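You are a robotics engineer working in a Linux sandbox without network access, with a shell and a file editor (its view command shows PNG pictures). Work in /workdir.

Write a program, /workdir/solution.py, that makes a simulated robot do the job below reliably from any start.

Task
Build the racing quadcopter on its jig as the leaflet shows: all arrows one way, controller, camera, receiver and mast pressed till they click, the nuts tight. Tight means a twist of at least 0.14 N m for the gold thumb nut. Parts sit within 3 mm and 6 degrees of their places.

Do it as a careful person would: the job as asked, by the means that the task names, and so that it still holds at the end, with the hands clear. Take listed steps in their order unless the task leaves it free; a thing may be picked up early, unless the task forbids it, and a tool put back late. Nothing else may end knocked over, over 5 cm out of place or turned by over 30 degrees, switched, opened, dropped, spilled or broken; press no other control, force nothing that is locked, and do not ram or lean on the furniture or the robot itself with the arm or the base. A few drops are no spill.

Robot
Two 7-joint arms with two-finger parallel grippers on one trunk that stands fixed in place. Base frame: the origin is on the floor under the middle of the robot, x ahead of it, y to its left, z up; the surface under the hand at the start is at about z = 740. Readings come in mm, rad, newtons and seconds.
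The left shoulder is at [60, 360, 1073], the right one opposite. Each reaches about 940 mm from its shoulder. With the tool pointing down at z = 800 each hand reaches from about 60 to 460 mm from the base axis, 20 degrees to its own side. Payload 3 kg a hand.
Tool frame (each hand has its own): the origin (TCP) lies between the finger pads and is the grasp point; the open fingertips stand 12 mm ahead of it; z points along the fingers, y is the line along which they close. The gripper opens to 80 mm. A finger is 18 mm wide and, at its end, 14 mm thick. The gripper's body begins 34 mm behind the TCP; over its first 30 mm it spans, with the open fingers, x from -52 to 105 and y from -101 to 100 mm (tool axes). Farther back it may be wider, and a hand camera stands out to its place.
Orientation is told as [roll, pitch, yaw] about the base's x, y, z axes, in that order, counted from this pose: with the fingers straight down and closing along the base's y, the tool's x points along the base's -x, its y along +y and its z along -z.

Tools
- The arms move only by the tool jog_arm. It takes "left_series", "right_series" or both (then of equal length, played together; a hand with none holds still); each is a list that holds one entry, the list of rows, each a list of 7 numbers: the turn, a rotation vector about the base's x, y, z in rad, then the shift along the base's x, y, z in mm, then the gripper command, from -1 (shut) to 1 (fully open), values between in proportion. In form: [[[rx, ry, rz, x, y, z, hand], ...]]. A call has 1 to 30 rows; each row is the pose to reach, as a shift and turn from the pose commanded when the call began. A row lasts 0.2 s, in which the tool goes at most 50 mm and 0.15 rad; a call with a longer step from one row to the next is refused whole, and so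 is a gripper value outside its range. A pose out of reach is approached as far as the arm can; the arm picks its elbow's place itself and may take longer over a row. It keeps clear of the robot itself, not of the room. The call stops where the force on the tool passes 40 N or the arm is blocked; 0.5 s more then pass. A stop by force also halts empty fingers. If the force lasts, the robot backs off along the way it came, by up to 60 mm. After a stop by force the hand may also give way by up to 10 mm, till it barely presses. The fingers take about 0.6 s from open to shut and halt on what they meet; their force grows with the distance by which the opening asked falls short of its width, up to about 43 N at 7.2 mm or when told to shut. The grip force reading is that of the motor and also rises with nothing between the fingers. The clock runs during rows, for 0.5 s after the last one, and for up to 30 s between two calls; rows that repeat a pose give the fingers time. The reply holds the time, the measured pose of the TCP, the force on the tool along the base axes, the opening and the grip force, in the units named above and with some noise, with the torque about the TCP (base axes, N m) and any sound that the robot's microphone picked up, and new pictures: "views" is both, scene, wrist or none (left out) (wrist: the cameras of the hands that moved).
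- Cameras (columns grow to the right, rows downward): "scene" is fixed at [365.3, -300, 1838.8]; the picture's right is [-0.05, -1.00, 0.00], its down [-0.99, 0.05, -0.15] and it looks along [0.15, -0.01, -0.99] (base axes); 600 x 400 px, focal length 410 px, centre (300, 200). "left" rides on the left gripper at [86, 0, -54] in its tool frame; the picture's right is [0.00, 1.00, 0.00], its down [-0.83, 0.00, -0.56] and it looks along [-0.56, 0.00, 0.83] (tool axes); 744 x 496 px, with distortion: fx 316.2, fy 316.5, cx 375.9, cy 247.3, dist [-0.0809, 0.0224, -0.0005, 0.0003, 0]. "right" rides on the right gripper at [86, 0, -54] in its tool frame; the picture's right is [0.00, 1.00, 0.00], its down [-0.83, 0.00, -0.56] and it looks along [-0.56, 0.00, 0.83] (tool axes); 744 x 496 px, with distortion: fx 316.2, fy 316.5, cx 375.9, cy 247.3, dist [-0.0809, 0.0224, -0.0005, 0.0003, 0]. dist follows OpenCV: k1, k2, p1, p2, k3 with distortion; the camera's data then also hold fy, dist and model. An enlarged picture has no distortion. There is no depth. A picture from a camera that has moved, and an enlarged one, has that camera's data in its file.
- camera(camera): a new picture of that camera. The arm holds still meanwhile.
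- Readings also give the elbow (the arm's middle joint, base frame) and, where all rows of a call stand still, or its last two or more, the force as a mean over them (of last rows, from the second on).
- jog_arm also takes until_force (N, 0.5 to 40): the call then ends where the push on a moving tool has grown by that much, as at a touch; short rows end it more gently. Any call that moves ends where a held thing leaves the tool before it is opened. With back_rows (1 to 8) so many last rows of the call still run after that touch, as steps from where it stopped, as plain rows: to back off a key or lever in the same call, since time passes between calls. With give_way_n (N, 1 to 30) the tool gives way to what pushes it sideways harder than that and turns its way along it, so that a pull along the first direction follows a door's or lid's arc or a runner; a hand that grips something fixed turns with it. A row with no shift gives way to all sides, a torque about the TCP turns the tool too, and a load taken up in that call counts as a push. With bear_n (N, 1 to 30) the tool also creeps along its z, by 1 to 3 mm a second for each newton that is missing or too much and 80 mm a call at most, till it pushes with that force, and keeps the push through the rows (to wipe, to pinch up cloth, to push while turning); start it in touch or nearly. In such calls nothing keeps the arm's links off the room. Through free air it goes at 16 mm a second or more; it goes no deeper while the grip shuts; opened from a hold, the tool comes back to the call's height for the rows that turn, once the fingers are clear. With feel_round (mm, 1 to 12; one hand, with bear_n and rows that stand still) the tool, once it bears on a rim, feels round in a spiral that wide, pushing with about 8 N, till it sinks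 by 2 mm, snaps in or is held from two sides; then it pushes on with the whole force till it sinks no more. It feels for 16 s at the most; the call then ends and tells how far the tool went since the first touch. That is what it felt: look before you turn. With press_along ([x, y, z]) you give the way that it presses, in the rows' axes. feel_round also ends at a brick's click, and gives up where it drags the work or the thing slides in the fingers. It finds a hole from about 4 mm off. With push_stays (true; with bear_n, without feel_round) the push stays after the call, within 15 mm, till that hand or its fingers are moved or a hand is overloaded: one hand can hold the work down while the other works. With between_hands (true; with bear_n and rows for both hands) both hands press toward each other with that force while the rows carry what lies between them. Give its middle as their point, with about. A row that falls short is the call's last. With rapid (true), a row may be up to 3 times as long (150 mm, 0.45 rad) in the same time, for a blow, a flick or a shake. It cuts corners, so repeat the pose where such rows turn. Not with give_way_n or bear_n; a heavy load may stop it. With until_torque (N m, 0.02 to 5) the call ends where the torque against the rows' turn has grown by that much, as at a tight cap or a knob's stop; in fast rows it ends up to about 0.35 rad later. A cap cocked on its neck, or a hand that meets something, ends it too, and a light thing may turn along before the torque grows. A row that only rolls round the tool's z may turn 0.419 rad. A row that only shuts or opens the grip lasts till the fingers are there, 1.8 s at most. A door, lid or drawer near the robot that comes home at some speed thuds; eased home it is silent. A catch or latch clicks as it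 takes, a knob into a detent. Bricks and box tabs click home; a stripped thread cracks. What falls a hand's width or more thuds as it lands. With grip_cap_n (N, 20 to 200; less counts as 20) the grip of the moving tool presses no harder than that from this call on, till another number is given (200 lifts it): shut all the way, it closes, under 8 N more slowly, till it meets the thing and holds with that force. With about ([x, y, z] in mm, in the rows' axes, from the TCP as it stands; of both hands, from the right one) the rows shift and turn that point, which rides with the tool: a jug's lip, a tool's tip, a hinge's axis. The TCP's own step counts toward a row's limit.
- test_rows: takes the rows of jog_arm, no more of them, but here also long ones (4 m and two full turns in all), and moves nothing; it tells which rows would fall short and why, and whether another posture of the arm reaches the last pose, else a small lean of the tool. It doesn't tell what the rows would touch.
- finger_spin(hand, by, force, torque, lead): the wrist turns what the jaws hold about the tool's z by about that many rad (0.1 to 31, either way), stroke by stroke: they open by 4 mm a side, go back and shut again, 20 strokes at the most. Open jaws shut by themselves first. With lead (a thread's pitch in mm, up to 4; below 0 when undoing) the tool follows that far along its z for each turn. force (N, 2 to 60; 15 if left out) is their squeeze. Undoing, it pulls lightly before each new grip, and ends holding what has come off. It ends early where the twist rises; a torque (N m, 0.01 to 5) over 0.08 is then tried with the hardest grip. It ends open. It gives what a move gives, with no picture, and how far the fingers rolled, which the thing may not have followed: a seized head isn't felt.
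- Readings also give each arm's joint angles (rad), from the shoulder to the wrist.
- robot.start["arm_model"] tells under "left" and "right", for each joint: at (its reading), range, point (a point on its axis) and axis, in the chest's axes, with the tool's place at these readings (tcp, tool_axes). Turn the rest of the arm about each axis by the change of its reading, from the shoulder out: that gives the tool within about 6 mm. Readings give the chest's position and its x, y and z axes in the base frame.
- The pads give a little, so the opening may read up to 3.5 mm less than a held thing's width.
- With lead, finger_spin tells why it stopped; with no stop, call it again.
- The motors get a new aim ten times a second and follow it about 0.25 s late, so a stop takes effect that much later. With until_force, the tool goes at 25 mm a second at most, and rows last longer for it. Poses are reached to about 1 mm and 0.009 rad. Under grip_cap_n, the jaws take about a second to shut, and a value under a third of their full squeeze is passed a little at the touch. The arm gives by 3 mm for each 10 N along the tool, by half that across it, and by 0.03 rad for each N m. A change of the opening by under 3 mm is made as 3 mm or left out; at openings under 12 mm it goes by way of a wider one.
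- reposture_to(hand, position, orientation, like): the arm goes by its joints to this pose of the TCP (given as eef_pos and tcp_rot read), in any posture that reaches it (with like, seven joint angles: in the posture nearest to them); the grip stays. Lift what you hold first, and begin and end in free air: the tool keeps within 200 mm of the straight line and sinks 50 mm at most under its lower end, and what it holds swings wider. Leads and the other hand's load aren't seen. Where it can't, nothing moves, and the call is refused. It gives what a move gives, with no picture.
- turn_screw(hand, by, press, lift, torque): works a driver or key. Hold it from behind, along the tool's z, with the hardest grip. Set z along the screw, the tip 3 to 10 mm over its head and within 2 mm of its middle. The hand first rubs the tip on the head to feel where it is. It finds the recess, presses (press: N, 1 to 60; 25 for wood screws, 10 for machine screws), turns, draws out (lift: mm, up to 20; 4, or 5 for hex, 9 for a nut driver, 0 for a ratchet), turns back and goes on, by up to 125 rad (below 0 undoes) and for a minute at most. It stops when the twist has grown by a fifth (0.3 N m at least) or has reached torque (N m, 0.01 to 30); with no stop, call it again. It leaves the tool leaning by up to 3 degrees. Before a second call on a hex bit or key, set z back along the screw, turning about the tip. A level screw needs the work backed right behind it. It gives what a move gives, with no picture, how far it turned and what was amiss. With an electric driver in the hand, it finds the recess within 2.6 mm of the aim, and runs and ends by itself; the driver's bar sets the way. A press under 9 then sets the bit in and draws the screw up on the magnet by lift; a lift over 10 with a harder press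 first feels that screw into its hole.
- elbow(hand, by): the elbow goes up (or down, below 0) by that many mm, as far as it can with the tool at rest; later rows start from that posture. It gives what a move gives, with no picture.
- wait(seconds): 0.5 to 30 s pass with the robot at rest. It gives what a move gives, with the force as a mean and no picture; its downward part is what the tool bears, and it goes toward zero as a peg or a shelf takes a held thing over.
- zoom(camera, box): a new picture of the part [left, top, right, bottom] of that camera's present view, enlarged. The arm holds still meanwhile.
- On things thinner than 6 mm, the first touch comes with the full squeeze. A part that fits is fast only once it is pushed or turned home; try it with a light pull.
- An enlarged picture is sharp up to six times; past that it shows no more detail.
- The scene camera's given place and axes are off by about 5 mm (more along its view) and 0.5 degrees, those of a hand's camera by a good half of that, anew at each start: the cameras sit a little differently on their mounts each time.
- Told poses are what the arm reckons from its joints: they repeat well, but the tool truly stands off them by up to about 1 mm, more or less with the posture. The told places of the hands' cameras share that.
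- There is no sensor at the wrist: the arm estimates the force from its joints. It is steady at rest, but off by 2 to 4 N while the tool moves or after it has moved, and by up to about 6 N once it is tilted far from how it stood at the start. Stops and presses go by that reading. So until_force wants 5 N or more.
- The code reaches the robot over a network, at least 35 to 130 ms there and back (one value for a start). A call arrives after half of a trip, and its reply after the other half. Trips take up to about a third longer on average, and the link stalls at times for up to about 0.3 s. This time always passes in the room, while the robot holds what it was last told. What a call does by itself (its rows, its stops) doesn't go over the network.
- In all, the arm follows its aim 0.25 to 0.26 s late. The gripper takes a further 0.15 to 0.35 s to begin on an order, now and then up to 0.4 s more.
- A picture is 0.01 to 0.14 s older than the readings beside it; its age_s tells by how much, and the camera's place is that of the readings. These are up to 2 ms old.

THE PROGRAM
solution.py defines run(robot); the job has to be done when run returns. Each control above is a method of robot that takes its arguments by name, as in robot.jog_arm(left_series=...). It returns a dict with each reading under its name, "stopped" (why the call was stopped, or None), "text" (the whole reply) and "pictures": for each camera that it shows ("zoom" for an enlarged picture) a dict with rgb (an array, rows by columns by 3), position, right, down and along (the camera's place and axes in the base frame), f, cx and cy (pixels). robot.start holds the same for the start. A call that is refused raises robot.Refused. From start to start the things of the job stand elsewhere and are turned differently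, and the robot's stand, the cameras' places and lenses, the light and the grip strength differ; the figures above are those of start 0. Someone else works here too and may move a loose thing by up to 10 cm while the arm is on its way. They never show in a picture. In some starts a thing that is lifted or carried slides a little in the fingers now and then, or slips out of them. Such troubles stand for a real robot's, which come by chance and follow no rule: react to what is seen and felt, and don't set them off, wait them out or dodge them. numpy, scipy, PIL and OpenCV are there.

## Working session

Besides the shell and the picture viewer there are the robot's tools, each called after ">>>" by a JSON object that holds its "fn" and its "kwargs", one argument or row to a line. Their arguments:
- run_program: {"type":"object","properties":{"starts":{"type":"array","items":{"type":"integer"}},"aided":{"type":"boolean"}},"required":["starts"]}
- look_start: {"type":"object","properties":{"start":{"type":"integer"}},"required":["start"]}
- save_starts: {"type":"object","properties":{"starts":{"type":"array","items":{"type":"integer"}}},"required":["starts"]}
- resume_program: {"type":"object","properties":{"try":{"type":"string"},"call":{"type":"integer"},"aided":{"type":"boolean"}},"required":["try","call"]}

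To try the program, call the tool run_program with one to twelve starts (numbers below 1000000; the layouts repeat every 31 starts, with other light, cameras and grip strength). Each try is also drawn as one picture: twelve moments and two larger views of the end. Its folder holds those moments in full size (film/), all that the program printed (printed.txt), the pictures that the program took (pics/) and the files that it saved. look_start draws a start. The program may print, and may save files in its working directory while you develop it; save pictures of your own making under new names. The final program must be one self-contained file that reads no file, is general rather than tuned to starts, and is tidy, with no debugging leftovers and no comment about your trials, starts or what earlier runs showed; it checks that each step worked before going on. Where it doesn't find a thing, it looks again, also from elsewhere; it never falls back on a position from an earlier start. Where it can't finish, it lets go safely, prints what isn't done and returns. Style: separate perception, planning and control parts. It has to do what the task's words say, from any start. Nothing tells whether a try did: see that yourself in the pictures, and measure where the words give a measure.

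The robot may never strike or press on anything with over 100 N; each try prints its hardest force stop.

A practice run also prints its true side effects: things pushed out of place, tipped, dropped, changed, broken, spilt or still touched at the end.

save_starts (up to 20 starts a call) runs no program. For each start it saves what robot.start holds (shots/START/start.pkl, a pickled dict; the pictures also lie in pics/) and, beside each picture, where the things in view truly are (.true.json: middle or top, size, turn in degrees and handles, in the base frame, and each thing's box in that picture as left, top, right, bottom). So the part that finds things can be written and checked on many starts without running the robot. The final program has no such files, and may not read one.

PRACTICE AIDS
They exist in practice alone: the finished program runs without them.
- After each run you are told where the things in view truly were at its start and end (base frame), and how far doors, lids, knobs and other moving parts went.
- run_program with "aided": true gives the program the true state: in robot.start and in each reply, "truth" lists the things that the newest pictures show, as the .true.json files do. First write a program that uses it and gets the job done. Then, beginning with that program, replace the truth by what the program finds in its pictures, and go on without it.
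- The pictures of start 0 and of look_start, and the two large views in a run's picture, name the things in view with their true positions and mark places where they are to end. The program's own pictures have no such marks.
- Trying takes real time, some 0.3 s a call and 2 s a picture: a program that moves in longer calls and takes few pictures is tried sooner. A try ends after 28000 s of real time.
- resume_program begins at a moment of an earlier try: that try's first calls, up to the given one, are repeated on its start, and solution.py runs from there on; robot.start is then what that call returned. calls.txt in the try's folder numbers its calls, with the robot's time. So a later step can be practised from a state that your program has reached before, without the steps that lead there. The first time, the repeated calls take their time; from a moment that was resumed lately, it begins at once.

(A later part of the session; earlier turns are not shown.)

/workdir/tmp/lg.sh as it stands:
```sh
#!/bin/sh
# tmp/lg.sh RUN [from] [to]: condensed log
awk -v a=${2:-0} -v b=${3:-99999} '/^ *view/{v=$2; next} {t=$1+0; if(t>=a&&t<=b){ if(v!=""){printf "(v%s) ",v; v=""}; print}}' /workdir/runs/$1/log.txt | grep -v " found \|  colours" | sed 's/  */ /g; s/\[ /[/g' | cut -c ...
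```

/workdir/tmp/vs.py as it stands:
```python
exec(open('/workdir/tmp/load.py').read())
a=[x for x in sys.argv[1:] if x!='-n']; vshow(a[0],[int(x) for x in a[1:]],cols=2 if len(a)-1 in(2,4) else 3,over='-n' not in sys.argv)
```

>>> {"fn": "run_program", "kwargs": {
  "starts": [154,164,166,167,168,169,170,171,172,173,174,175],
  "aided": true
}}

```text
start 154: the program ran to its end; ended at 1770 s after 942 calls; force stops 0; side effects: none; picture: runs/030_start154/film.png
truly, at the start (base frame, mm): bottom plate middle [671.0, 251.0, 775.0], turned -1.0 degrees; orange motor arm middle [652.0, -341.0, 757.0], turned -86.0 degrees; orange motor arm middle [445.0, -275.0, 757.0], turned 95.0 degrees; white motor arm middle [544.0, -322.0, 757.0], turned -65.0 degrees; white motor arm middle [722.0, -330.0, 757.0], turned -85.0 degrees; grey deck plate middle [452.0, -80.0, 751.0], turned 127.0 degrees; blue power board middle [655.0, -460.0, 744.0], turned 20.0 degrees; purple standoff middle [822.0, 154.0, 755.0], turned 109.0 degrees; purple standoff middle [908.0, 145.0, 755.0], turned -2.0 degrees; purple standoff middle [596.0, -24.0, 761.0], turned 144.0 degrees; purple standoff middle [459.0, 37.0, 755.0], turned -176.0 degrees; top plate middle [614.0, 112.0, 758.0], turned -172.0 degrees; red flight controller middle [556.0, -440.0, 745.0], turned 64.0 degrees; yellow nose camera middle [366.0, -354.0, 749.0], turned 48.0 degrees; green tail receiver middle [449.0, -469.0, 748.0], turned -28.0 degrees; white compass mast middle [798.0, 210.0, 762.0], turned 63.0 degrees
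truly, at the end (base frame, mm): bottom plate middle [650.0, -122.0, 784.0], turned -90.0 degrees; orange motor arm middle [704.0, -191.0, 778.0], turned -45.0 degrees; orange motor arm middle [596.0, -191.0, 778.0], turned -135.0 degrees; white motor arm middle [596.0, -47.0, 778.0], turned 135.0 degrees; white motor arm middle [704.0, -48.0, 778.0], turned 45.0 degrees; grey deck plate middle [650.0, -122.0, 777.0], turned -90.0 degrees; blue power board middle [650.0, -115.0, 774.0], turned -89.0 degrees; purple standoff middle [672.0, -80.0, 784.0], turned 161.0 degrees; purple standoff middle [672.0, -160.0, 784.0], turned -100.0 degrees; purple standoff middle [628.0, -79.0, 784.0], turned -174.0 degrees; purple standoff middle [628.0, -160.0, 784.0], turned -141.0 degrees; top plate middle [650.0, -122.0, 805.0], turned -90.0 degrees; red flight controller middle [650.0, -119.0, 784.0], turned -89.0 degrees; green tail receiver middle [650.0, -52.0, 777.0], turned -90.0 degrees; white compass mast middle [650.0, -119.0, 824.0], turned 16.0 degrees; gold thumb nut middle [628.0, -80.0, 808.0], turned -90.0 degrees
202 dropped standoff [576.  -5. 835.]
615 dropped camera [ 391. -298.  785.]

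start 164: the program ran to its end; ended at 1847 s after 976 calls; force stops 0; side effects: none; picture: runs/030_start164/film.png
truly, at the start (base frame, mm): bottom plate middle [759.0, -4.0, 781.0], turned -93.0 degrees; orange motor arm middle [642.0, -433.0, 757.0], turned 87.0 degrees; orange motor arm middle [425.0, -447.0, 757.0], turned 158.0 degrees; white motor arm middle [560.0, -459.0, 757.0], turned -87.0 degrees; white motor arm middle [696.0, -453.0, 757.0], turned -91.0 degrees; grey deck plate middle [525.0, 45.0, 766.0], turned 172.0 degrees; blue power board middle [754.0, -388.0, 744.0], turned 91.0 degrees; purple standoff middle [468.0, -17.0, 755.0], turned 90.0 degrees; purple standoff middle [600.0, 177.0, 755.0], turned 148.0 degrees; purple standoff middle [772.0, -121.0, 746.0], turned -89.0 degrees; purple standoff middle [393.0, -107.0, 755.0], turned -35.0 degrees; top plate middle [667.0, -22.0, 761.0], turned 86.0 degrees; red flight controller middle [720.0, -573.0, 745.0], turned -68.0 degrees; yellow nose camera middle [937.0, -480.0, 749.0], turned -55.0 degrees; green tail receiver middle [526.0, -570.0, 748.0], turned -39.0 degrees; white compass mast middle [430.0, 173.0, 762.0], turned -121.0 degrees
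truly, at the end (base frame, mm): bottom plate middle [650.0, -223.0, 784.0], turned -90.0 degrees; orange motor arm middle [597.0, -293.0, 778.0], turned -134.0 degrees; orange motor arm middle [705.0, -291.0, 778.0], turned -44.0 degrees; white motor arm middle [596.0, -148.0, 778.0], turned 135.0 degrees; white motor arm middle [704.0, -148.0, 778.0], turned 45.0 degrees; grey deck plate middle [650.0, -222.0, 777.0], turned -90.0 degrees; blue power board middle [651.0, -215.0, 774.0], turned -90.0 degrees; purple standoff middle [629.0, -180.0, 784.0], turned 74.0 degrees; purple standoff middle [673.0, -260.0, 784.0], turned 85.0 degrees; purple standoff middle [628.0, -260.0, 784.0], turned 173.0 degrees; top plate middle [650.0, -223.0, 805.0], turned -90.0 degrees; red flight controller middle [651.0, -220.0, 784.0], turned -90.0 degrees; yellow nose camera middle [651.0, -285.0, 781.0], turned -90.0 degrees; green tail receiver middle [650.0, -153.0, 777.0], turned -90.0 degrees; white compass mast middle [650.0, -220.0, 824.0], turned -116.0 degrees; gold thumb nut middle [628.0, -180.0, 808.0], turned -158.0 degrees
307 not there orange arm [ 450. -480.  757.]
389 not there orange arm [ 450. -480.  757.]
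1633 no entry nut 9.0
1647 felt nut [-2.6  -0.09  5.35] stopped in row 2 (right hand): it sank and bears again, or is held from two sides; the commanded pose is now the measured one

start 166: the program ran to its end; ended at 649 s after 438 calls; force stops 0; side effects: none; picture: runs/030_start166/film.png
truly, at the start (base frame, mm): bottom plate middle [736.0, 104.0, 776.0], turned 149.0 degrees; orange motor arm middle [641.0, -455.0, 757.0], turned -90.0 degrees; orange motor arm middle [505.0, -461.0, 757.0], turned 86.0 degrees; white motor arm middle [566.0, -478.0, 757.0], turned -96.0 degrees; white motor arm middle [702.0, -482.0, 757.0], turned -100.0 degrees; grey deck plate middle [457.0, -164.0, 751.0], turned 49.0 degrees; blue power board middle [934.0, -501.0, 744.0], turned -161.0 degrees; purple standoff middle [588.0, -177.0, 761.0], turned 81.0 degrees; purple standoff middle [431.0, 58.0, 755.0], turned -149.0 degrees; purple standoff middle [802.0, 191.0, 755.0], turned 105.0 degrees; top plate middle [508.0, 53.0, 756.0], turned 91.0 degrees; red flight controller middle [869.0, -581.0, 745.0], turned 120.0 degrees; yellow nose camera middle [482.0, -298.0, 749.0], turned 130.0 degrees; green tail receiver middle [366.0, -302.0, 748.0], turned 30.0 degrees; white compass mast middle [865.0, 65.0, 762.0], turned 1.0 degrees; gold thumb nut middle [804.0, -528.0, 746.0], turned -172.0 degrees
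truly, at the end (base frame, mm): bottom plate middle [650.0, -222.0, 784.0], turned -90.0 degrees; orange motor arm middle [654.0, -293.0, 760.0], turned -61.0 degrees; orange motor arm middle [542.0, -441.0, 764.0], turned -22.0 degrees; white motor arm middle [566.0, -478.0, 757.0], turned -96.0 degrees; white motor arm middle [384.0, -533.0, 757.0], turned 103.0 degrees; grey deck plate middle [457.0, -164.0, 751.0], turned 49.0 degrees; blue power board middle [773.0, -494.0, 744.0], turned -103.0 degrees; purple standoff middle [425.0, -55.0, 755.0], turned 69.0 degrees; purple standoff middle [802.0, 191.0, 755.0], turned 105.0 degrees; top plate middle [508.0, 53.0, 756.0], turned 92.0 degrees; red flight controller middle [897.0, -592.0, 745.0], turned 119.0 degrees; yellow nose camera middle [482.0, -298.0, 749.0], turned 130.0 degrees; green tail receiver middle [366.0, -302.0, 748.0], turned 30.0 degrees; white compass mast middle [865.0, 65.0, 762.0], turned 1.0 degrees; gold thumb nut middle [700.0, -464.0, 746.0], turned -172.0 degrees; gold thumb nut middle [595.0, -589.0, 746.0], turned -40.0 degrees
79 not there controller [ 869. -581.  745.]
150 dropped orange arm [ 579. -449.  862.]
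384 dropped bottom plate [446. -14. 810.]
416 dropped bottom plate [515. -48. 808.]
468 dropped bottom plate [538. -89. 811.]
522 dropped orange arm [ 692. -280.  835.]
Stopped: the orange arm cannot be reached. Not fitted: orange arm, orange arm, white arm, white arm, deck plate, power board, controller, receiver, camera, standoff, standoff, standoff, standoff, top plate, nut, nut, nut, nut, mast.

start 167: the program ran to its end; ended at 1594 s after 814 calls; force stops 1, the hardest at 40 N; side effects: none; picture: runs/030_start167/film.png
truly, at the start (base frame, mm): bottom plate middle [745.0, 18.0, 781.0], turned -90.0 degrees; orange motor arm middle [908.0, -539.0, 757.0], turned 114.0 degrees; orange motor arm middle [386.0, -333.0, 757.0], turned 46.0 degrees; white motor arm middle [499.0, -266.0, 757.0], turned 73.0 degrees; white motor arm middle [777.0, -293.0, 757.0], turned -92.0 degrees; grey deck plate middle [430.0, -16.0, 751.0], turned -58.0 degrees; blue power board middle [750.0, -513.0, 744.0], turned -62.0 degrees; purple standoff middle [416.0, 103.0, 755.0], turned -139.0 degrees; purple standoff middle [480.0, 113.0, 755.0], turned -175.0 degrees; purple standoff middle [836.0, 97.0, 755.0], turned -128.0 degrees; purple standoff middle [685.0, 195.0, 755.0], turned 134.0 degrees; top plate middle [616.0, -82.0, 757.0], turned -45.0 degrees; red flight controller middle [678.0, -411.0, 745.0], turned -154.0 degrees; yellow nose camera middle [613.0, -416.0, 749.0], turned 92.0 degrees; green tail receiver middle [421.0, -432.0, 748.0], turned -24.0 degrees; white compass mast middle [759.0, 177.0, 762.0], turned -137.0 degrees
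truly, at the end (base frame, mm): bottom plate middle [650.0, -223.0, 784.0], turned -90.0 degrees; orange motor arm middle [597.0, -293.0, 778.0], turned -134.0 degrees; orange motor arm middle [704.0, -292.0, 778.0], turned -45.0 degrees; white motor arm middle [704.0, -148.0, 778.0], turned 45.0 degrees; white motor arm middle [596.0, -148.0, 778.0], turned 135.0 degrees; grey deck plate middle [650.0, -222.0, 777.0], turned -90.0 degrees; blue power board middle [650.0, -216.0, 774.0], turned -90.0 degrees; purple standoff middle [628.0, -180.0, 784.0], turned 158.0 degrees; purple standoff middle [628.0, -260.0, 784.0], turned -137.0 degrees; purple standoff middle [672.0, -260.0, 784.0], turned -57.0 degrees; purple standoff middle [672.0, -180.0, 784.0], turned -172.0 degrees; top plate middle [650.0, -222.0, 805.0], turned -90.0 degrees; red flight controller middle [650.0, -220.0, 784.0], turned -90.0 degrees; yellow nose camera middle [650.0, -285.0, 781.0], turned -90.0 degrees; green tail receiver middle [650.0, -153.0, 777.0], turned -90.0 degrees; white compass mast middle [650.0, -220.0, 824.0], turned -131.0 degrees
67 dropped top plate [ 518. -152.  806.]
205 not there orange arm [ 640. -520.  757.]

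start 168: the program ran to its end; ended at 1632 s after 846 calls; force stops 0; side effects: none; picture: runs/030_start168/film.png
truly, at the start (base frame, mm): bottom plate middle [740.0, 91.0, 781.0], turned -90.0 degrees; orange motor arm middle [512.0, -391.0, 757.0], turned 138.0 degrees; orange motor arm middle [507.0, -154.0, 757.0], turned 107.0 degrees; white motor arm middle [772.0, -130.0, 757.0], turned -84.0 degrees; white motor arm middle [645.0, -408.0, 757.0], turned 83.0 degrees; grey deck plate middle [607.0, 254.0, 760.0], turned -9.0 degrees; blue power board middle [772.0, -383.0, 744.0], turned -87.0 degrees; purple standoff middle [433.0, 31.0, 755.0], turned -71.0 degrees; purple standoff middle [418.0, -51.0, 755.0], turned -30.0 degrees; purple standoff middle [370.0, 237.0, 755.0], turned 97.0 degrees; purple standoff middle [869.0, 150.0, 755.0], turned 13.0 degrees; top plate middle [645.0, 91.0, 761.0], turned -90.0 degrees; red flight controller middle [915.0, -362.0, 745.0], turned 124.0 degrees; yellow nose camera middle [749.0, -480.0, 749.0], turned 177.0 degrees; green tail receiver middle [365.0, -430.0, 748.0], turned 147.0 degrees; white compass mast middle [812.0, 269.0, 762.0], turned -40.0 degrees
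truly, at the end (base frame, mm): bottom plate middle [650.0, -123.0, 784.0], turned -90.0 degrees; orange motor arm middle [598.0, -194.0, 778.0], turned -132.0 degrees; orange motor arm middle [704.0, -192.0, 778.0], turned -45.0 degrees; white motor arm middle [596.0, -48.0, 778.0], turned 135.0 degrees; white motor arm middle [704.0, -48.0, 778.0], turned 45.0 degrees; grey deck plate middle [650.0, -123.0, 777.0], turned -90.0 degrees; blue power board middle [650.0, -116.0, 774.0], turned -90.0 degrees; purple standoff middle [628.0, -160.0, 784.0], turned -56.0 degrees; purple standoff middle [627.0, -80.0, 784.0], turned 40.0 degrees; purple standoff middle [672.0, -81.0, 784.0], turned 54.0 degrees; top plate middle [650.0, -122.0, 805.0], turned -90.0 degrees; red flight controller middle [650.0, -120.0, 784.0], turned -90.0 degrees; yellow nose camera middle [650.0, -186.0, 781.0], turned -90.0 degrees; green tail receiver middle [649.0, -53.0, 777.0], turned -90.0 degrees; white compass mast middle [650.0, -120.0, 824.0], turned -42.0 degrees; gold thumb nut middle [628.0, -160.0, 808.0], turned -13.0 degrees
412 not there power board [ 772. -384.  743.]

start 169: the program ran to its end; ended at 1824 s after 926 calls; force stops 0; side effects: none; picture: runs/030_start169/film.png
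truly, at the start (base frame, mm): bottom plate middle [724.0, 126.0, 781.0], turned 163.0 degrees; orange motor arm middle [808.0, -460.0, 757.0], turned -27.0 degrees; orange motor arm middle [352.0, -346.0, 757.0], turned 45.0 degrees; white motor arm middle [616.0, -373.0, 757.0], turned -103.0 degrees; white motor arm middle [894.0, -368.0, 757.0], turned -3.0 degrees; grey deck plate middle [580.0, 126.0, 766.0], turned -93.0 degrees; blue power board middle [718.0, -313.0, 744.0], turned 98.0 degrees; purple standoff middle [395.0, 78.0, 755.0], turned -97.0 degrees; purple standoff middle [473.0, 112.0, 755.0], turned -155.0 degrees; purple standoff middle [754.0, 280.0, 755.0], turned 10.0 degrees; purple standoff middle [411.0, 281.0, 755.0], turned -35.0 degrees; top plate middle [518.0, -63.0, 751.0], turned 152.0 degrees; red flight controller middle [469.0, -190.0, 745.0], turned 174.0 degrees; yellow nose camera middle [522.0, -296.0, 749.0], turned -73.0 degrees; green tail receiver middle [684.0, -483.0, 748.0], turned 160.0 degrees; white compass mast middle [863.0, 169.0, 762.0], turned 107.0 degrees
truly, at the end (base frame, mm): bottom plate middle [650.0, -122.0, 784.0], turned -90.0 degrees; orange motor arm middle [597.0, -192.0, 778.0], turned -134.0 degrees; orange motor arm middle [705.0, -191.0, 778.0], turned -45.0 degrees; white motor arm middle [704.0, -48.0, 778.0], turned 44.0 degrees; white motor arm middle [596.0, -47.0, 778.0], turned 135.0 degrees; grey deck plate middle [651.0, -122.0, 777.0], turned -90.0 degrees; blue power board middle [650.0, -115.0, 774.0], turned -89.0 degrees; purple standoff middle [628.0, -159.0, 784.0], turned -66.0 degrees; purple standoff middle [672.0, -79.0, 784.0], turned 49.0 degrees; purple standoff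 middle [628.0, -80.0, 784.0], turned -98.0 degrees; top plate middle [651.0, -122.0, 805.0], turned -90.0 degrees; red flight controller middle [650.0, -120.0, 784.0], turned -90.0 degrees; green tail receiver middle [650.0, -52.0, 777.0], turned -89.0 degrees; white compass mast middle [651.0, -120.0, 824.0], turned 105.0 degrees; gold thumb nut middle [628.0, -160.0, 808.0], turned -9.0 degrees; gold thumb nut middle [628.0, -80.0, 808.0], turned 150.0 degrees

start 170: the program ran to its end; ended at 1951 s after 1018 calls; force stops 0; side effects: none; picture: runs/030_start170/film.png
truly, at the start (base frame, mm): bottom plate middle [745.0, 118.0, 781.0], turned -90.0 degrees; orange motor arm middle [458.0, -200.0, 757.0], turned 134.0 degrees; orange motor arm middle [505.0, -342.0, 757.0], turned -59.0 degrees; white motor arm middle [585.0, -350.0, 757.0], turned -90.0 degrees; white motor arm middle [692.0, -350.0, 757.0], turned -92.0 degrees; grey deck plate middle [510.0, 66.0, 761.0], turned 103.0 degrees; blue power board middle [756.0, -450.0, 744.0], turned 101.0 degrees; purple standoff middle [738.0, 243.0, 755.0], turned -144.0 degrees; purple standoff middle [582.0, 27.0, 755.0], turned -102.0 degrees; purple standoff middle [512.0, -94.0, 755.0], turned 89.0 degrees; purple standoff middle [790.0, -25.0, 755.0], turned 138.0 degrees; top plate middle [860.0, 186.0, 746.0], turned 73.0 degrees; red flight controller middle [644.0, -479.0, 745.0], turned -103.0 degrees; yellow nose camera middle [406.0, -458.0, 749.0], turned 70.0 degrees; green tail receiver middle [722.0, -508.0, 748.0], turned 3.0 degrees; white compass mast middle [746.0, 289.0, 762.0], turned -91.0 degrees
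truly, at the end (base frame, mm): bottom plate middle [650.0, -123.0, 784.0], turned -90.0 degrees; orange motor arm middle [703.0, -192.0, 778.0], turned -45.0 degrees; orange motor arm middle [598.0, -194.0, 778.0], turned -133.0 degrees; white motor arm middle [596.0, -48.0, 778.0], turned 135.0 degrees; white motor arm middle [705.0, -49.0, 778.0], turned 44.0 degrees; grey deck plate middle [650.0, -123.0, 777.0], turned -90.0 degrees; blue power board middle [650.0, -116.0, 774.0], turned -90.0 degrees; purple standoff middle [629.0, -80.0, 784.0], turned -176.0 degrees; purple standoff middle [628.0, -160.0, 784.0], turned 114.0 degrees; top plate middle [650.0, -122.0, 805.0], turned -90.0 degrees; red flight controller middle [650.0, -120.0, 784.0], turned -90.0 degrees; green tail receiver middle [651.0, -53.0, 777.0], turned -90.0 degrees; white compass mast middle [650.0, -120.0, 824.0], turned -73.0 degrees; gold thumb nut middle [628.0, -80.0, 808.0], turned -16.0 degrees; gold thumb nut middle [672.0, -160.0, 808.0], turned 146.0 degrees; gold thumb nut middle [628.0, -160.0, 808.0], turned -66.0 degrees
138 dropped bottom plate [400.   4. 765.]
352 dropped deck plate [496.  61. 805.]
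406 dropped deck plate [ 603. -148.  872.]
493 dropped power board [ 724. -264.  824.]
1879 not there mast [746. 289. 761.]

start 171: the program ran to its end; ended at 1855 s after 1008 calls; force stops 0; side effects: none; picture: runs/030_start171/film.png
truly, at the start (base frame, mm): bottom plate middle [742.0, 104.0, 781.0], turned -89.0 degrees; orange motor arm middle [450.0, -76.0, 757.0], turned 96.0 degrees; orange motor arm middle [591.0, -356.0, 757.0], turned 69.0 degrees; white motor arm middle [361.0, -312.0, 757.0], turned 119.0 degrees; white motor arm middle [758.0, -330.0, 757.0], turned -97.0 degrees; grey deck plate middle [459.0, -195.0, 751.0], turned 175.0 degrees; blue power board middle [845.0, -392.0, 744.0], turned -5.0 degrees; purple standoff middle [463.0, 161.0, 755.0], turned -88.0 degrees; purple standoff middle [664.0, 2.0, 761.0], turned -54.0 degrees; purple standoff middle [528.0, -39.0, 746.0], turned 89.0 degrees; purple standoff middle [725.0, -2.0, 761.0], turned 155.0 degrees; top plate middle [571.0, 103.0, 761.0], turned 90.0 degrees; red flight controller middle [695.0, -427.0, 745.0], turned -84.0 degrees; yellow nose camera middle [775.0, -500.0, 749.0], turned 142.0 degrees; green tail receiver middle [492.0, -476.0, 748.0], turned -18.0 degrees; white compass mast middle [771.0, 267.0, 762.0], turned -179.0 degrees
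truly, at the end (base frame, mm): bottom plate middle [650.0, -122.0, 784.0], turned -90.0 degrees; orange motor arm middle [598.0, -193.0, 778.0], turned -133.0 degrees; orange motor arm middle [705.0, -191.0, 778.0], turned -44.0 degrees; white motor arm middle [704.0, -48.0, 778.0], turned 45.0 degrees; white motor arm middle [596.0, -47.0, 778.0], turned 135.0 degrees; grey deck plate middle [650.0, -122.0, 777.0], turned -90.0 degrees; blue power board middle [651.0, -115.0, 774.0], turned -90.0 degrees; purple standoff middle [629.0, -80.0, 784.0], turned -39.0 degrees; purple standoff middle [672.0, -79.0, 784.0], turned -80.0 degrees; purple standoff middle [629.0, -160.0, 784.0], turned 110.0 degrees; purple standoff middle [673.0, -160.0, 784.0], turned 141.0 degrees; top plate middle [650.0, -122.0, 805.0], turned -90.0 degrees; red flight controller middle [651.0, -120.0, 784.0], turned -89.0 degrees; green tail receiver middle [650.0, -52.0, 777.0], turned -89.0 degrees; white compass mast middle [650.0, -120.0, 824.0], turned 176.0 degrees; gold thumb nut middle [672.0, -159.0, 808.0], turned -34.0 degrees
229 not there bottom plate [385. 100. 766.]

start 172: the program ran to its end; ended at 1716 s after 870 calls; force stops 0; side effects: none; picture: runs/030_start172/film.png
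truly, at the start (base frame, mm): bottom plate middle [527.0, -118.0, 771.0], turned -128.0 degrees; orange motor arm middle [648.0, -340.0, 757.0], turned -93.0 degrees; orange motor arm middle [473.0, -383.0, 757.0], turned -168.0 degrees; white motor arm middle [693.0, -484.0, 757.0], turned -5.0 degrees; white motor arm middle [747.0, -375.0, 757.0], turned 144.0 degrees; grey deck plate middle [442.0, 115.0, 751.0], turned -105.0 degrees; blue power board middle [865.0, -451.0, 744.0], turned -89.0 degrees; purple standoff middle [609.0, 186.0, 755.0], turned 17.0 degrees; purple standoff middle [354.0, 110.0, 755.0], turned 96.0 degrees; purple standoff middle [342.0, 186.0, 755.0], turned 133.0 degrees; purple standoff middle [622.0, 284.0, 755.0], turned -66.0 degrees; top plate middle [715.0, 71.0, 759.0], turned 6.0 degrees; red flight controller middle [545.0, -460.0, 745.0], turned -53.0 degrees; yellow nose camera middle [341.0, -202.0, 749.0], turned -129.0 degrees; green tail receiver middle [520.0, -521.0, 748.0], turned -177.0 degrees; white compass mast middle [874.0, 224.0, 762.0], turned 69.0 degrees
truly, at the end (base frame, mm): bottom plate middle [650.0, -122.0, 784.0], turned -90.0 degrees; orange motor arm middle [705.0, -191.0, 778.0], turned -44.0 degrees; orange motor arm middle [597.0, -192.0, 778.0], turned -134.0 degrees; white motor arm middle [596.0, -47.0, 778.0], turned 135.0 degrees; white motor arm middle [704.0, -48.0, 778.0], turned 45.0 degrees; grey deck plate middle [650.0, -122.0, 777.0], turned -90.0 degrees; blue power board middle [650.0, -115.0, 774.0], turned -90.0 degrees; purple standoff middle [672.0, -160.0, 784.0], turned -8.0 degrees; purple standoff middle [629.0, -160.0, 784.0], turned 127.0 degrees; purple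 standoff middle [629.0, -79.0, 784.0], turned 67.0 degrees; purple standoff middle [672.0, -80.0, 784.0], turned -92.0 degrees; top plate middle [651.0, -122.0, 805.0], turned -90.0 degrees; red flight controller middle [650.0, -120.0, 784.0], turned -90.0 degrees; green tail receiver middle [650.0, -52.0, 777.0], turned -90.0 degrees; white compass mast middle [651.0, -120.0, 824.0], turned 61.0 degrees; gold thumb nut middle [672.0, -160.0, 808.0], turned 175.0 degrees
130 dropped power board [ 867. -454.  787.]
512 not there camera [ 341. -202.  749.]
531 refused left [374. -84. 789.] [ 284. -268.  789.]
533 travel left True [ 322. -225.  791.] [ 284. -268.  789.]
535 refused left [ 322. -225.  806.] [ 280. -269.  787.]
536 travel left True [ 319. -228.  804.] [ 280. -269.  787.]
570 refused left [374. -84. 789.] [ 284. -267.  789.]
572 travel left True [ 322. -225.  790.] [ 284. -267.  789.]
574 refused left [ 322. -225.  805.] [ 280. -269.  787.]
575 travel left True [ 320. -227.  804.] [ 280. -269.  787.]

start 173: the program ran to its end; ended at 1620 s after 829 calls; force stops 1, the hardest at 40 N; side effects: none; picture: runs/030_start173/film.png
truly, at the start (base frame, mm): bottom plate middle [798.0, 144.0, 769.0], turned 117.0 degrees; orange motor arm middle [469.0, -285.0, 757.0], turned 111.0 degrees; orange motor arm middle [340.0, -446.0, 757.0], turned 37.0 degrees; white motor arm middle [454.0, -146.0, 757.0], turned -144.0 degrees; white motor arm middle [651.0, -415.0, 757.0], turned 89.0 degrees; grey deck plate middle [511.0, 21.0, 762.0], turned -88.0 degrees; blue power board middle [758.0, -354.0, 744.0], turned 46.0 degrees; purple standoff middle [609.0, 253.0, 755.0], turned -82.0 degrees; purple standoff middle [450.0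, 97.0, 755.0], turned -105.0 degrees; purple standoff middle [659.0, -85.0, 761.0], turned -48.0 degrees; purple standoff middle [403.0, 144.0, 755.0], turned 41.0 degrees; top plate middle [650.0, 68.0, 761.0], turned -90.0 degrees; red flight controller middle [876.0, -461.0, 745.0], turned -139.0 degrees; yellow nose camera middle [583.0, -518.0, 749.0], turned 166.0 degrees; green tail receiver middle [729.0, -483.0, 748.0], turned 10.0 degrees; white compass mast middle [692.0, 232.0, 762.0], turned 96.0 degrees
truly, at the end (base frame, mm): bottom plate middle [650.0, -173.0, 784.0], turned -90.0 degrees; orange motor arm middle [705.0, -241.0, 778.0], turned -44.0 degrees; orange motor arm middle [597.0, -243.0, 778.0], turned -134.0 degrees; white motor arm middle [704.0, -98.0, 778.0], turned 44.0 degrees; white motor arm middle [597.0, -97.0, 778.0], turned 134.0 degrees; grey deck plate middle [650.0, -173.0, 777.0], turned -90.0 degrees; blue power board middle [650.0, -166.0, 774.0], turned -90.0 degrees; purple standoff middle [629.0, -130.0, 784.0], turned 171.0 degrees; purple standoff middle [628.0, -210.0, 784.0], turned -83.0 degrees; purple standoff middle [672.0, -210.0, 784.0], turned 141.0 degrees; purple standoff middle [672.0, -130.0, 784.0], turned 140.0 degrees; top plate middle [651.0, -172.0, 805.0], turned -90.0 degrees; red flight controller middle [650.0, -170.0, 784.0], turned -89.0 degrees; yellow nose camera middle [651.0, -236.0, 781.0], turned -90.0 degrees; green tail receiver middle [650.0, -103.0, 777.0], turned -90.0 degrees; white compass mast middle [651.0, -170.0, 824.0], turned 94.0 degrees

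start 174: the program ran to its end; ended at 1770 s after 909 calls; force stops 0; side effects: none; picture: runs/030_start174/film.png
truly, at the start (base frame, mm): bottom plate middle [765.0, 60.0, 781.0], turned 101.0 degrees; orange motor arm middle [645.0, -394.0, 757.0], turned -86.0 degrees; orange motor arm middle [468.0, -281.0, 757.0], turned 79.0 degrees; white motor arm middle [558.0, -401.0, 757.0], turned -92.0 degrees; white motor arm middle [718.0, -389.0, 757.0], turned -101.0 degrees; grey deck plate middle [505.0, -109.0, 755.0], turned 143.0 degrees; blue power board middle [660.0, -526.0, 744.0], turned 94.0 degrees; purple standoff middle [700.0, 240.0, 755.0], turned 137.0 degrees; purple standoff middle [445.0, 174.0, 755.0], turned -2.0 degrees; purple standoff middle [687.0, -22.0, 755.0], turned -85.0 degrees; purple standoff middle [798.0, -72.0, 755.0], turned 34.0 degrees; top plate middle [588.0, 61.0, 761.0], turned -65.0 degrees; red flight controller middle [827.0, -530.0, 745.0], turned 52.0 degrees; yellow nose camera middle [852.0, -437.0, 749.0], turned 97.0 degrees; green tail receiver middle [576.0, -514.0, 748.0], turned 7.0 degrees; white compass mast middle [916.0, 181.0, 762.0], turned -112.0 degrees
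truly, at the end (base frame, mm): bottom plate middle [650.0, -173.0, 784.0], turned -90.0 degrees; orange motor arm middle [705.0, -241.0, 778.0], turned -44.0 degrees; orange motor arm middle [597.0, -243.0, 778.0], turned -134.0 degrees; white motor arm middle [596.0, -98.0, 778.0], turned 135.0 degrees; white motor arm middle [704.0, -98.0, 778.0], turned 45.0 degrees; grey deck plate middle [650.0, -173.0, 777.0], turned -90.0 degrees; blue power board middle [650.0, -166.0, 774.0], turned -90.0 degrees; purple standoff middle [628.0, -130.0, 784.0], turned -74.0 degrees; purple standoff middle [672.0, -210.0, 784.0], turned -23.0 degrees; purple standoff middle [628.0, -210.0, 784.0], turned 68.0 degrees; top plate middle [650.0, -172.0, 805.0], turned -90.0 degrees; red flight controller middle [650.0, -171.0, 784.0], turned -90.0 degrees; yellow nose camera middle [650.0, -236.0, 781.0], turned -89.0 degrees; green tail receiver middle [650.0, -103.0, 777.0], turned -90.0 degrees; white compass mast middle [650.0, -170.0, 824.0], turned -63.0 degrees; gold thumb nut middle [628.0, -130.0, 808.0], turned 54.0 degrees
129 dropped bottom plate [469. 152. 882.]
150 refused right [ 380. -380.  990.] [177. 169. 862.]
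158 travel right True [211. 148. 866.] [177. 169. 862.]
166 not there bottom plate [208. 131. 781.]
416 dropped deck plate [ 489. -120.  812.]

start 175: the program ran to its end; ended at 1761 s after 874 calls; force stops 0; side effects: none; picture: runs/030_start175/film.png
truly, at the start (base frame, mm): bottom plate middle [860.0, -11.0, 766.0], turned 93.0 degrees; orange motor arm middle [454.0, -269.0, 757.0], turned 98.0 degrees; orange motor arm middle [358.0, -442.0, 757.0], turned 119.0 degrees; white motor arm middle [520.0, -542.0, 757.0], turned -78.0 degrees; white motor arm middle [764.0, -545.0, 757.0], turned 82.0 degrees; grey deck plate middle [514.0, -18.0, 763.0], turned 92.0 degrees; blue power board middle [816.0, -665.0, 744.0], turned 86.0 degrees; purple standoff middle [700.0, 36.0, 755.0], turned 55.0 degrees; purple standoff middle [347.0, -22.0, 755.0], turned 136.0 degrees; purple standoff middle [685.0, -243.0, 761.0], turned -87.0 degrees; purple standoff middle [789.0, 101.0, 755.0], turned 107.0 degrees; top plate middle [680.0, -114.0, 761.0], turned -47.0 degrees; red flight controller middle [582.0, -671.0, 745.0], turned 80.0 degrees; yellow nose camera middle [701.0, -571.0, 749.0], turned 149.0 degrees; green tail receiver middle [446.0, -404.0, 748.0], turned -46.0 degrees; white compass mast middle [750.0, 23.0, 762.0], turned -99.0 degrees
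truly, at the end (base frame, mm): bottom plate middle [650.0, -322.0, 784.0], turned -90.0 degrees; orange motor arm middle [704.0, -392.0, 778.0], turned -45.0 degrees; orange motor arm middle [596.0, -392.0, 778.0], turned -135.0 degrees; white motor arm middle [704.0, -248.0, 778.0], turned 45.0 degrees; white motor arm middle [597.0, -247.0, 778.0], turned 134.0 degrees; grey deck plate middle [650.0, -323.0, 777.0], turned -90.0 degrees; blue power board middle [650.0, -315.0, 774.0], turned -90.0 degrees; purple standoff middle [628.0, -360.0, 784.0], turned 41.0 degrees; purple standoff middle [628.0, -280.0, 784.0], turned 168.0 degrees; purple standoff middle [672.0, -360.0, 784.0], turned -85.0 degrees; purple standoff middle [672.0, -280.0, 784.0], turned 157.0 degrees; top plate middle [650.0, -322.0, 805.0], turned -90.0 degrees; red flight controller middle [650.0, -320.0, 784.0], turned -90.0 degrees; yellow nose camera middle [650.0, -386.0, 781.0], turned -90.0 degrees; green tail receiver middle [650.0, -253.0, 777.0], turned -90.0 degrees; white compass mast middle [650.0, -320.0, 824.0], turned -107.0 degrees
112 dropped orange arm [ 431. -425.  816.]
643 not there receiver [ 445. -404.  748.]
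```

```bash
cd /workdir && export OMP_NUM_THREADS=1 && W=170 tmp/lg.sh 030_start166 0 700 | grep -v "close\|held\|gripped\|build" | head -90; n=$(grep -c view runs/030_start166/log.txt); echo $n
```

```text
(v1) 6.7 jig [648.71 -216.78 739.6 ] 0.8896638
 33.9 missing Counter() [('jig', array([650., -220., 752.])), ('leaflet', array([912., 489., 873.])), ('leaflet', array([887., -239., 873.])), ('rack', array([647., 27., 
 33.9 tidy standoff [587. -177. 761.]
 53.7 inspect standoff 0.95 [0.75 -0.1 -0.31 0.47 -0.41 1.85]
 55.5 take standoff right relay [0 0 24] 0.0 [587.71 -176.95 776.94] 0 5 479
 64.9 set down standoff [439.54 -54.89 739.91] 0 5
 70.5 tidy controller [869. -581. 745.]
 79.0 inspect controller 0.19 [4.88 -3.36 0.23 -0. -0.01 6.19]
 79.0 not there controller [869. -581. 745.]
 79.0 find again controller [869. -581. 745.]
 79.0 stock gone [] missing ['controller']
(v21) 106.5 stock gone [] missing ['controller']
 106.5 tidy controller [897. -592. 745.]
 106.5 blocked controller [897. -592. 745.] None
 106.5 tidy controller [897. -592. 745.]
 106.5 blocked controller [897. -592. 745.] None
 106.5 tidy controller [897. -592. 745.]
 106.5 blocked controller [897. -592. 745.] None
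 106.5 tidy controller [897. -592. 745.]
 106.5 blocked controller [897. -592. 745.] None
 106.5 tidy controller [897. -592. 745.]
 106.5 blocked controller [897. -592. 745.] None
 106.5 tidy controller [897. -592. 745.]
 106.5 blocked controller [897. -592. 745.] None
 106.5 tidy controller [897. -592. 745.]
 106.5 blocked controller [897. -592. 745.] None
 106.5 tidy controller [897. -592. 745.]
 106.5 blocked controller [897. -592. 745.] None
 106.5 tidy power board [933. -501. 744.]
 127.4 review power board False False
 127.4 tidy power board [934. -501. 744.]
 127.4 blocked power board [934. -501. 744.] []
 136.3 inspect orange arm 0.88 [0.23 -0.51 0. 0.02 0. -0.11]
 138.5 take orange arm right direct [96 0 17] 3.28 [507.54 -407.9 765.7 ] 49 101 378
 150.0 dropped orange arm [579. -449. 862.]
 150.0 find again orange arm [579. -449. 740.]
(v27) 158.2 stock gone [] missing ['orange arm']
 158.2 tidy power board [934. -501. 744.]
 158.2 blocked power board [934. -501. 744.] []
 166.0 inspect white arm 0.86 [0.36 -0.4 0.25 0.02 -0.01 -0.02]
 170.4 take white arm right relay [46. 0. 2.] 0.35 [702.03 -483.3 753.21] 0 80 577
 183.5 set down white arm [489.15 -532.44 739.91] 0 -10
 188.2 tidy power board [934. -501. 744.]
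 188.2 blocked power board [934. -501. 744.] []
 201.4 inspect white arm 0.92 [-0.12 -0.06 -0.02 -0. 0. -0.08]
 203.8 take white arm right direct [96 0 17] 3.28 [391.12 -516.65 765.72] 49 -175 253
 224.0 stroke power board [934. -501. 744.] [-113. 18. 0.] 21 684
 240.2 set down white arm [486.95 -540.64 739.91] 49 174
 246.3 find again power board [822. -482. 744.]
(v37) 259.4 stock gone [] missing ['power board']
 259.4 tidy power board [875. -510. 744.]
 259.4 blocked power board [875. -510. 744.] ['nut']
 264.3 inspect nut 0.85 [0.27 -0.4 -0.03 -0.01 0. -3.49]
 265.8 take nut right relay [0. 0. 8.] 0.0 [803.56 -527.89 754.4 ] 0 23 683
 275.1 set down nut [699.54 -464.89 739.91] -1 23
 280.7 tidy power board [875. -510. 744.]
 280.7 blocked power board [875. -510. 744.] []
 293.0 inspect white arm 0.86 [0.42 0.84 -0.01 0.01 0.02 0.28]
 294.6 take white arm right direct [96 0 17] 3.4 [396.55 -506.94 766.03] -34 10 255
 309.2 stroke power board [875. -510. 744.] [-112. 21. 0.] 26 677
 338.4 set down white arm [442.22 -551.18 739.91] -36 -44
 344.2 find again power board [763. -490. 744.]
(v49) 358.6 stock gone [] missing ['power board']
 368.2 inspect bottom plate 0.86 [0.34 0.59 -0.31 -0.46 0.15 -0.26]
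 370.5 take bottom plate left relay [-9. 0. 2.] 0.65 [745.32 94.74 764.04] -5 -32 649
 383.7 dropped bottom plate [446. -14. 810.]
 383.7 find again bottom plate [446. -14. 740.]
(v54) 392.5 stock gone [] missing ['bottom plate']
 401.0 inspect bottom plate 0.87 [-0.11 0.11 0.07 0.05 -0.05 0.04]
 402.5 take bottom plate right direct [9. 0. 2.] 1.12 [400.26 28.73 754.03] 1 161 436
 415.8 dropped bottom plate [515. -48. 808.]
 415.8 find again bottom plate [515. -48. 740.]
(v59) 424.9 stock gone ['standoff'] missing ['bottom plate', 'standoff']
 430.7 inspect bottom plate 0.89 [0.37 0.14 -0.17 -0.13 -0.18 -0.05]
 433.5 take bottom plate right relay [40 0 42] 2.0 [453.19 9.95 789.48] 0 94 458
 443.7 set down bottom plate [374.7 -2.38 739.91] -1 94
 452.7 inspect bottom plate 0.88 [0.27 -0.03 -0.2 -0.01 0. 0.49]
 454.2 take bottom plate right direct [0. 0. 2.] 0.38 [374.96 -2.41 752.21] 0 94 405
 467.6 dropped bottom plate [538. -89. 811.]
 467.6 find again bottom plate [538. -89. 740.]
(v67) 475.8 stock gone [] missing ['bottom plate']
 480.8 inspect bottom plate 0.88 [0.33 -0.09 -0.03 -0.13 0.07 0.06]
 482.6 take bottom plate right direct [0. 0. 2.] 0.0 [528.02 -104.98 765.89] -12 -6 434
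 500.3 down [0.38 0.14 -0.26 0.09 -0.22 0.02] [-4.6 -2.9 6. ]
 503.9 seated? bottom plate 0.84 [0.12 -0.18 0.02 0.05 0.03 0.04]
 503.9 SEATED bottom plate
 510.8 inspect orange arm 0.84 [0.4 -0.03 0.82 0.08 -0.17 -0.02]
 512.3 take orange arm right direct [30. 0. 2.] 0.85 [641.28 -439.6 753.21] 0 -90 511
 522.5 dropped orange arm [692. -280. 835.]
 522.5 find again orange arm [692. -280. 740.]
95
```

```bash
cd /workdir && export OMP_NUM_THREADS=1 && W=170 tmp/lg.sh 030_start166 522 700 | grep -v "close\|held\|gripped\|build" | uniq | head -40; python3 tmp/vs.py 030_start166 72 73 74 95
```

```text
(v73) 522.5 dropped orange arm [692. -280. 835.]
 522.5 find again orange arm [692. -280. 740.]
(v76) 531.0 stock gone [] missing ['orange arm']
(v78) 543.2 stock gone [] missing ['orange arm']
(v85) 574.5 stock gone ['white arm'] missing ['orange arm', 'white arm']
(v87) 594.5 stock gone [] missing ['orange arm']
(v94) 621.5 stock gone [] missing ['orange arm']
 621.5 tidy orange arm [654. -293. 759.]
 621.5 blocked orange arm [654. -293. 759.] None
 621.5 tidy orange arm [654. -293. 759.]
 621.5 blocked orange arm [654. -293. 759.] None
 621.5 tidy orange arm [654. -293. 759.]
 621.5 blocked orange arm [654. -293. 759.] None
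 621.5 tidy orange arm [654. -293. 759.]
 621.5 blocked orange arm [654. -293. 759.] None
 621.5 tidy orange arm [654. -293. 759.]
 621.5 blocked orange arm [654. -293. 759.] None
 621.5 tidy orange arm [654. -293. 759.]
 621.5 blocked orange arm [654. -293. 759.] None
 621.5 tidy orange arm [654. -293. 759.]
 621.5 blocked orange arm [654. -293. 759.] None
 621.5 tidy orange arm [654. -293. 759.]
 621.5 blocked orange arm [654. -293. 759.] None
 621.5 tidy orange arm [654. -293. 759.]
 621.5 blocked orange arm [654. -293. 759.] None
 621.5 tidy orange arm [654. -293. 759.]
 621.5 blocked orange arm [654. -293. 759.] None
 621.5 tidy orange arm [654. -293. 759.]
 621.5 blocked orange arm [654. -293. 759.] None
 621.5 tidy orange arm [654. -293. 759.]
 621.5 blocked orange arm [654. -293. 759.] NoneTraceback (most recent call last):
  File "/workdir/tmp/vs.py", line 2, in <module>
    a=[x for x in sys.argv[1:] if x!='-n']; vshow(a[0],[int(x) for x in a[1:]],cols=2 if len(a)-1 in(2,4) else 3,over='-n' not in sys.argv)
                                            ~~~~~^^^^^^^^^^^^^^^^^^^^^^^^^^^^^^^^^^^^^^^^^^^^^^^^^^^^^^^^^^^^^^^^^^^^^^^^^^^^^^^^^^^^^^^^^^
  File "<string>", line 29, in vshow
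  File "<string>", line 19, in vload
FileNotFoundError: [Errno 2] No such file or directory: '/workdir/runs/030_start166/v095.pkl'
```

View /workdir/tmp/o.png

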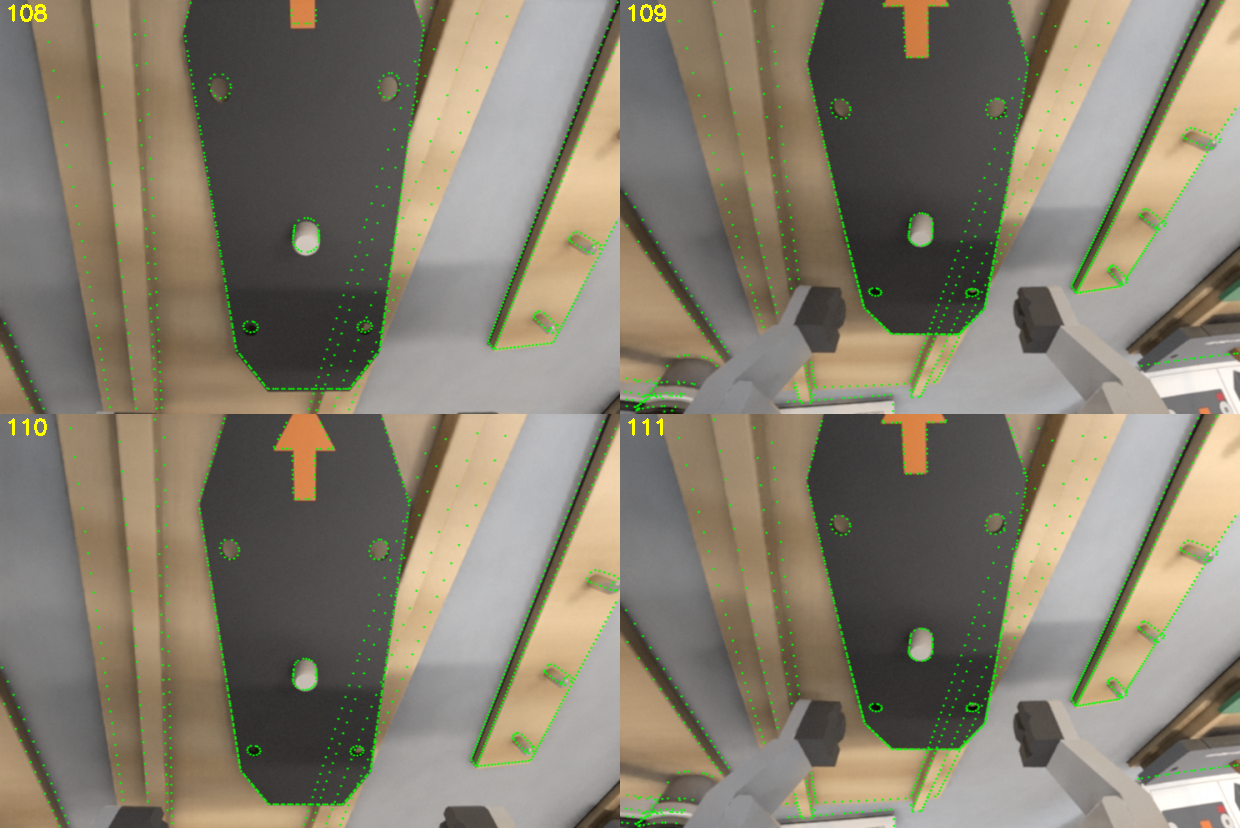

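```bash
cd /workdir && export OMP_NUM_THREADS=1 && grep "found orange" runs/030_start166/log.txt | tail -12 | cut -c1-80; python3 tmp/vs.py 030_start166 74 75 76 -n
```

```text
  33.9 found orange arm [ 641. -455.  756.] 0.82 0
 158.2 found orange arm [ 542. -441.  763.] 0.82 20
 531.0 found orange arm [ 651. -257.  773.] 0.49 16
 531.0 found orange arm [ 645. -247.  777.] 0.47 18
 543.2 found orange arm [ 653. -254.  757.] 0.49 0
 543.2 found orange arm [ 640. -246.  778.] 0.48 0
 574.5 found orange arm [ 640. -246.  787.] 0.48 12
 574.5 found orange arm [ 642. -243.  784.] 0.48 18
 594.5 found orange arm [ 647. -246.  760.] 0.48 0
 594.5 found orange arm [ 647. -244.  757.] 0.49 0
 621.5 found orange arm [ 641. -241.  781.] 0.47 17
 621.5 found orange arm [ 654. -293.  759.] 0.57 139
```

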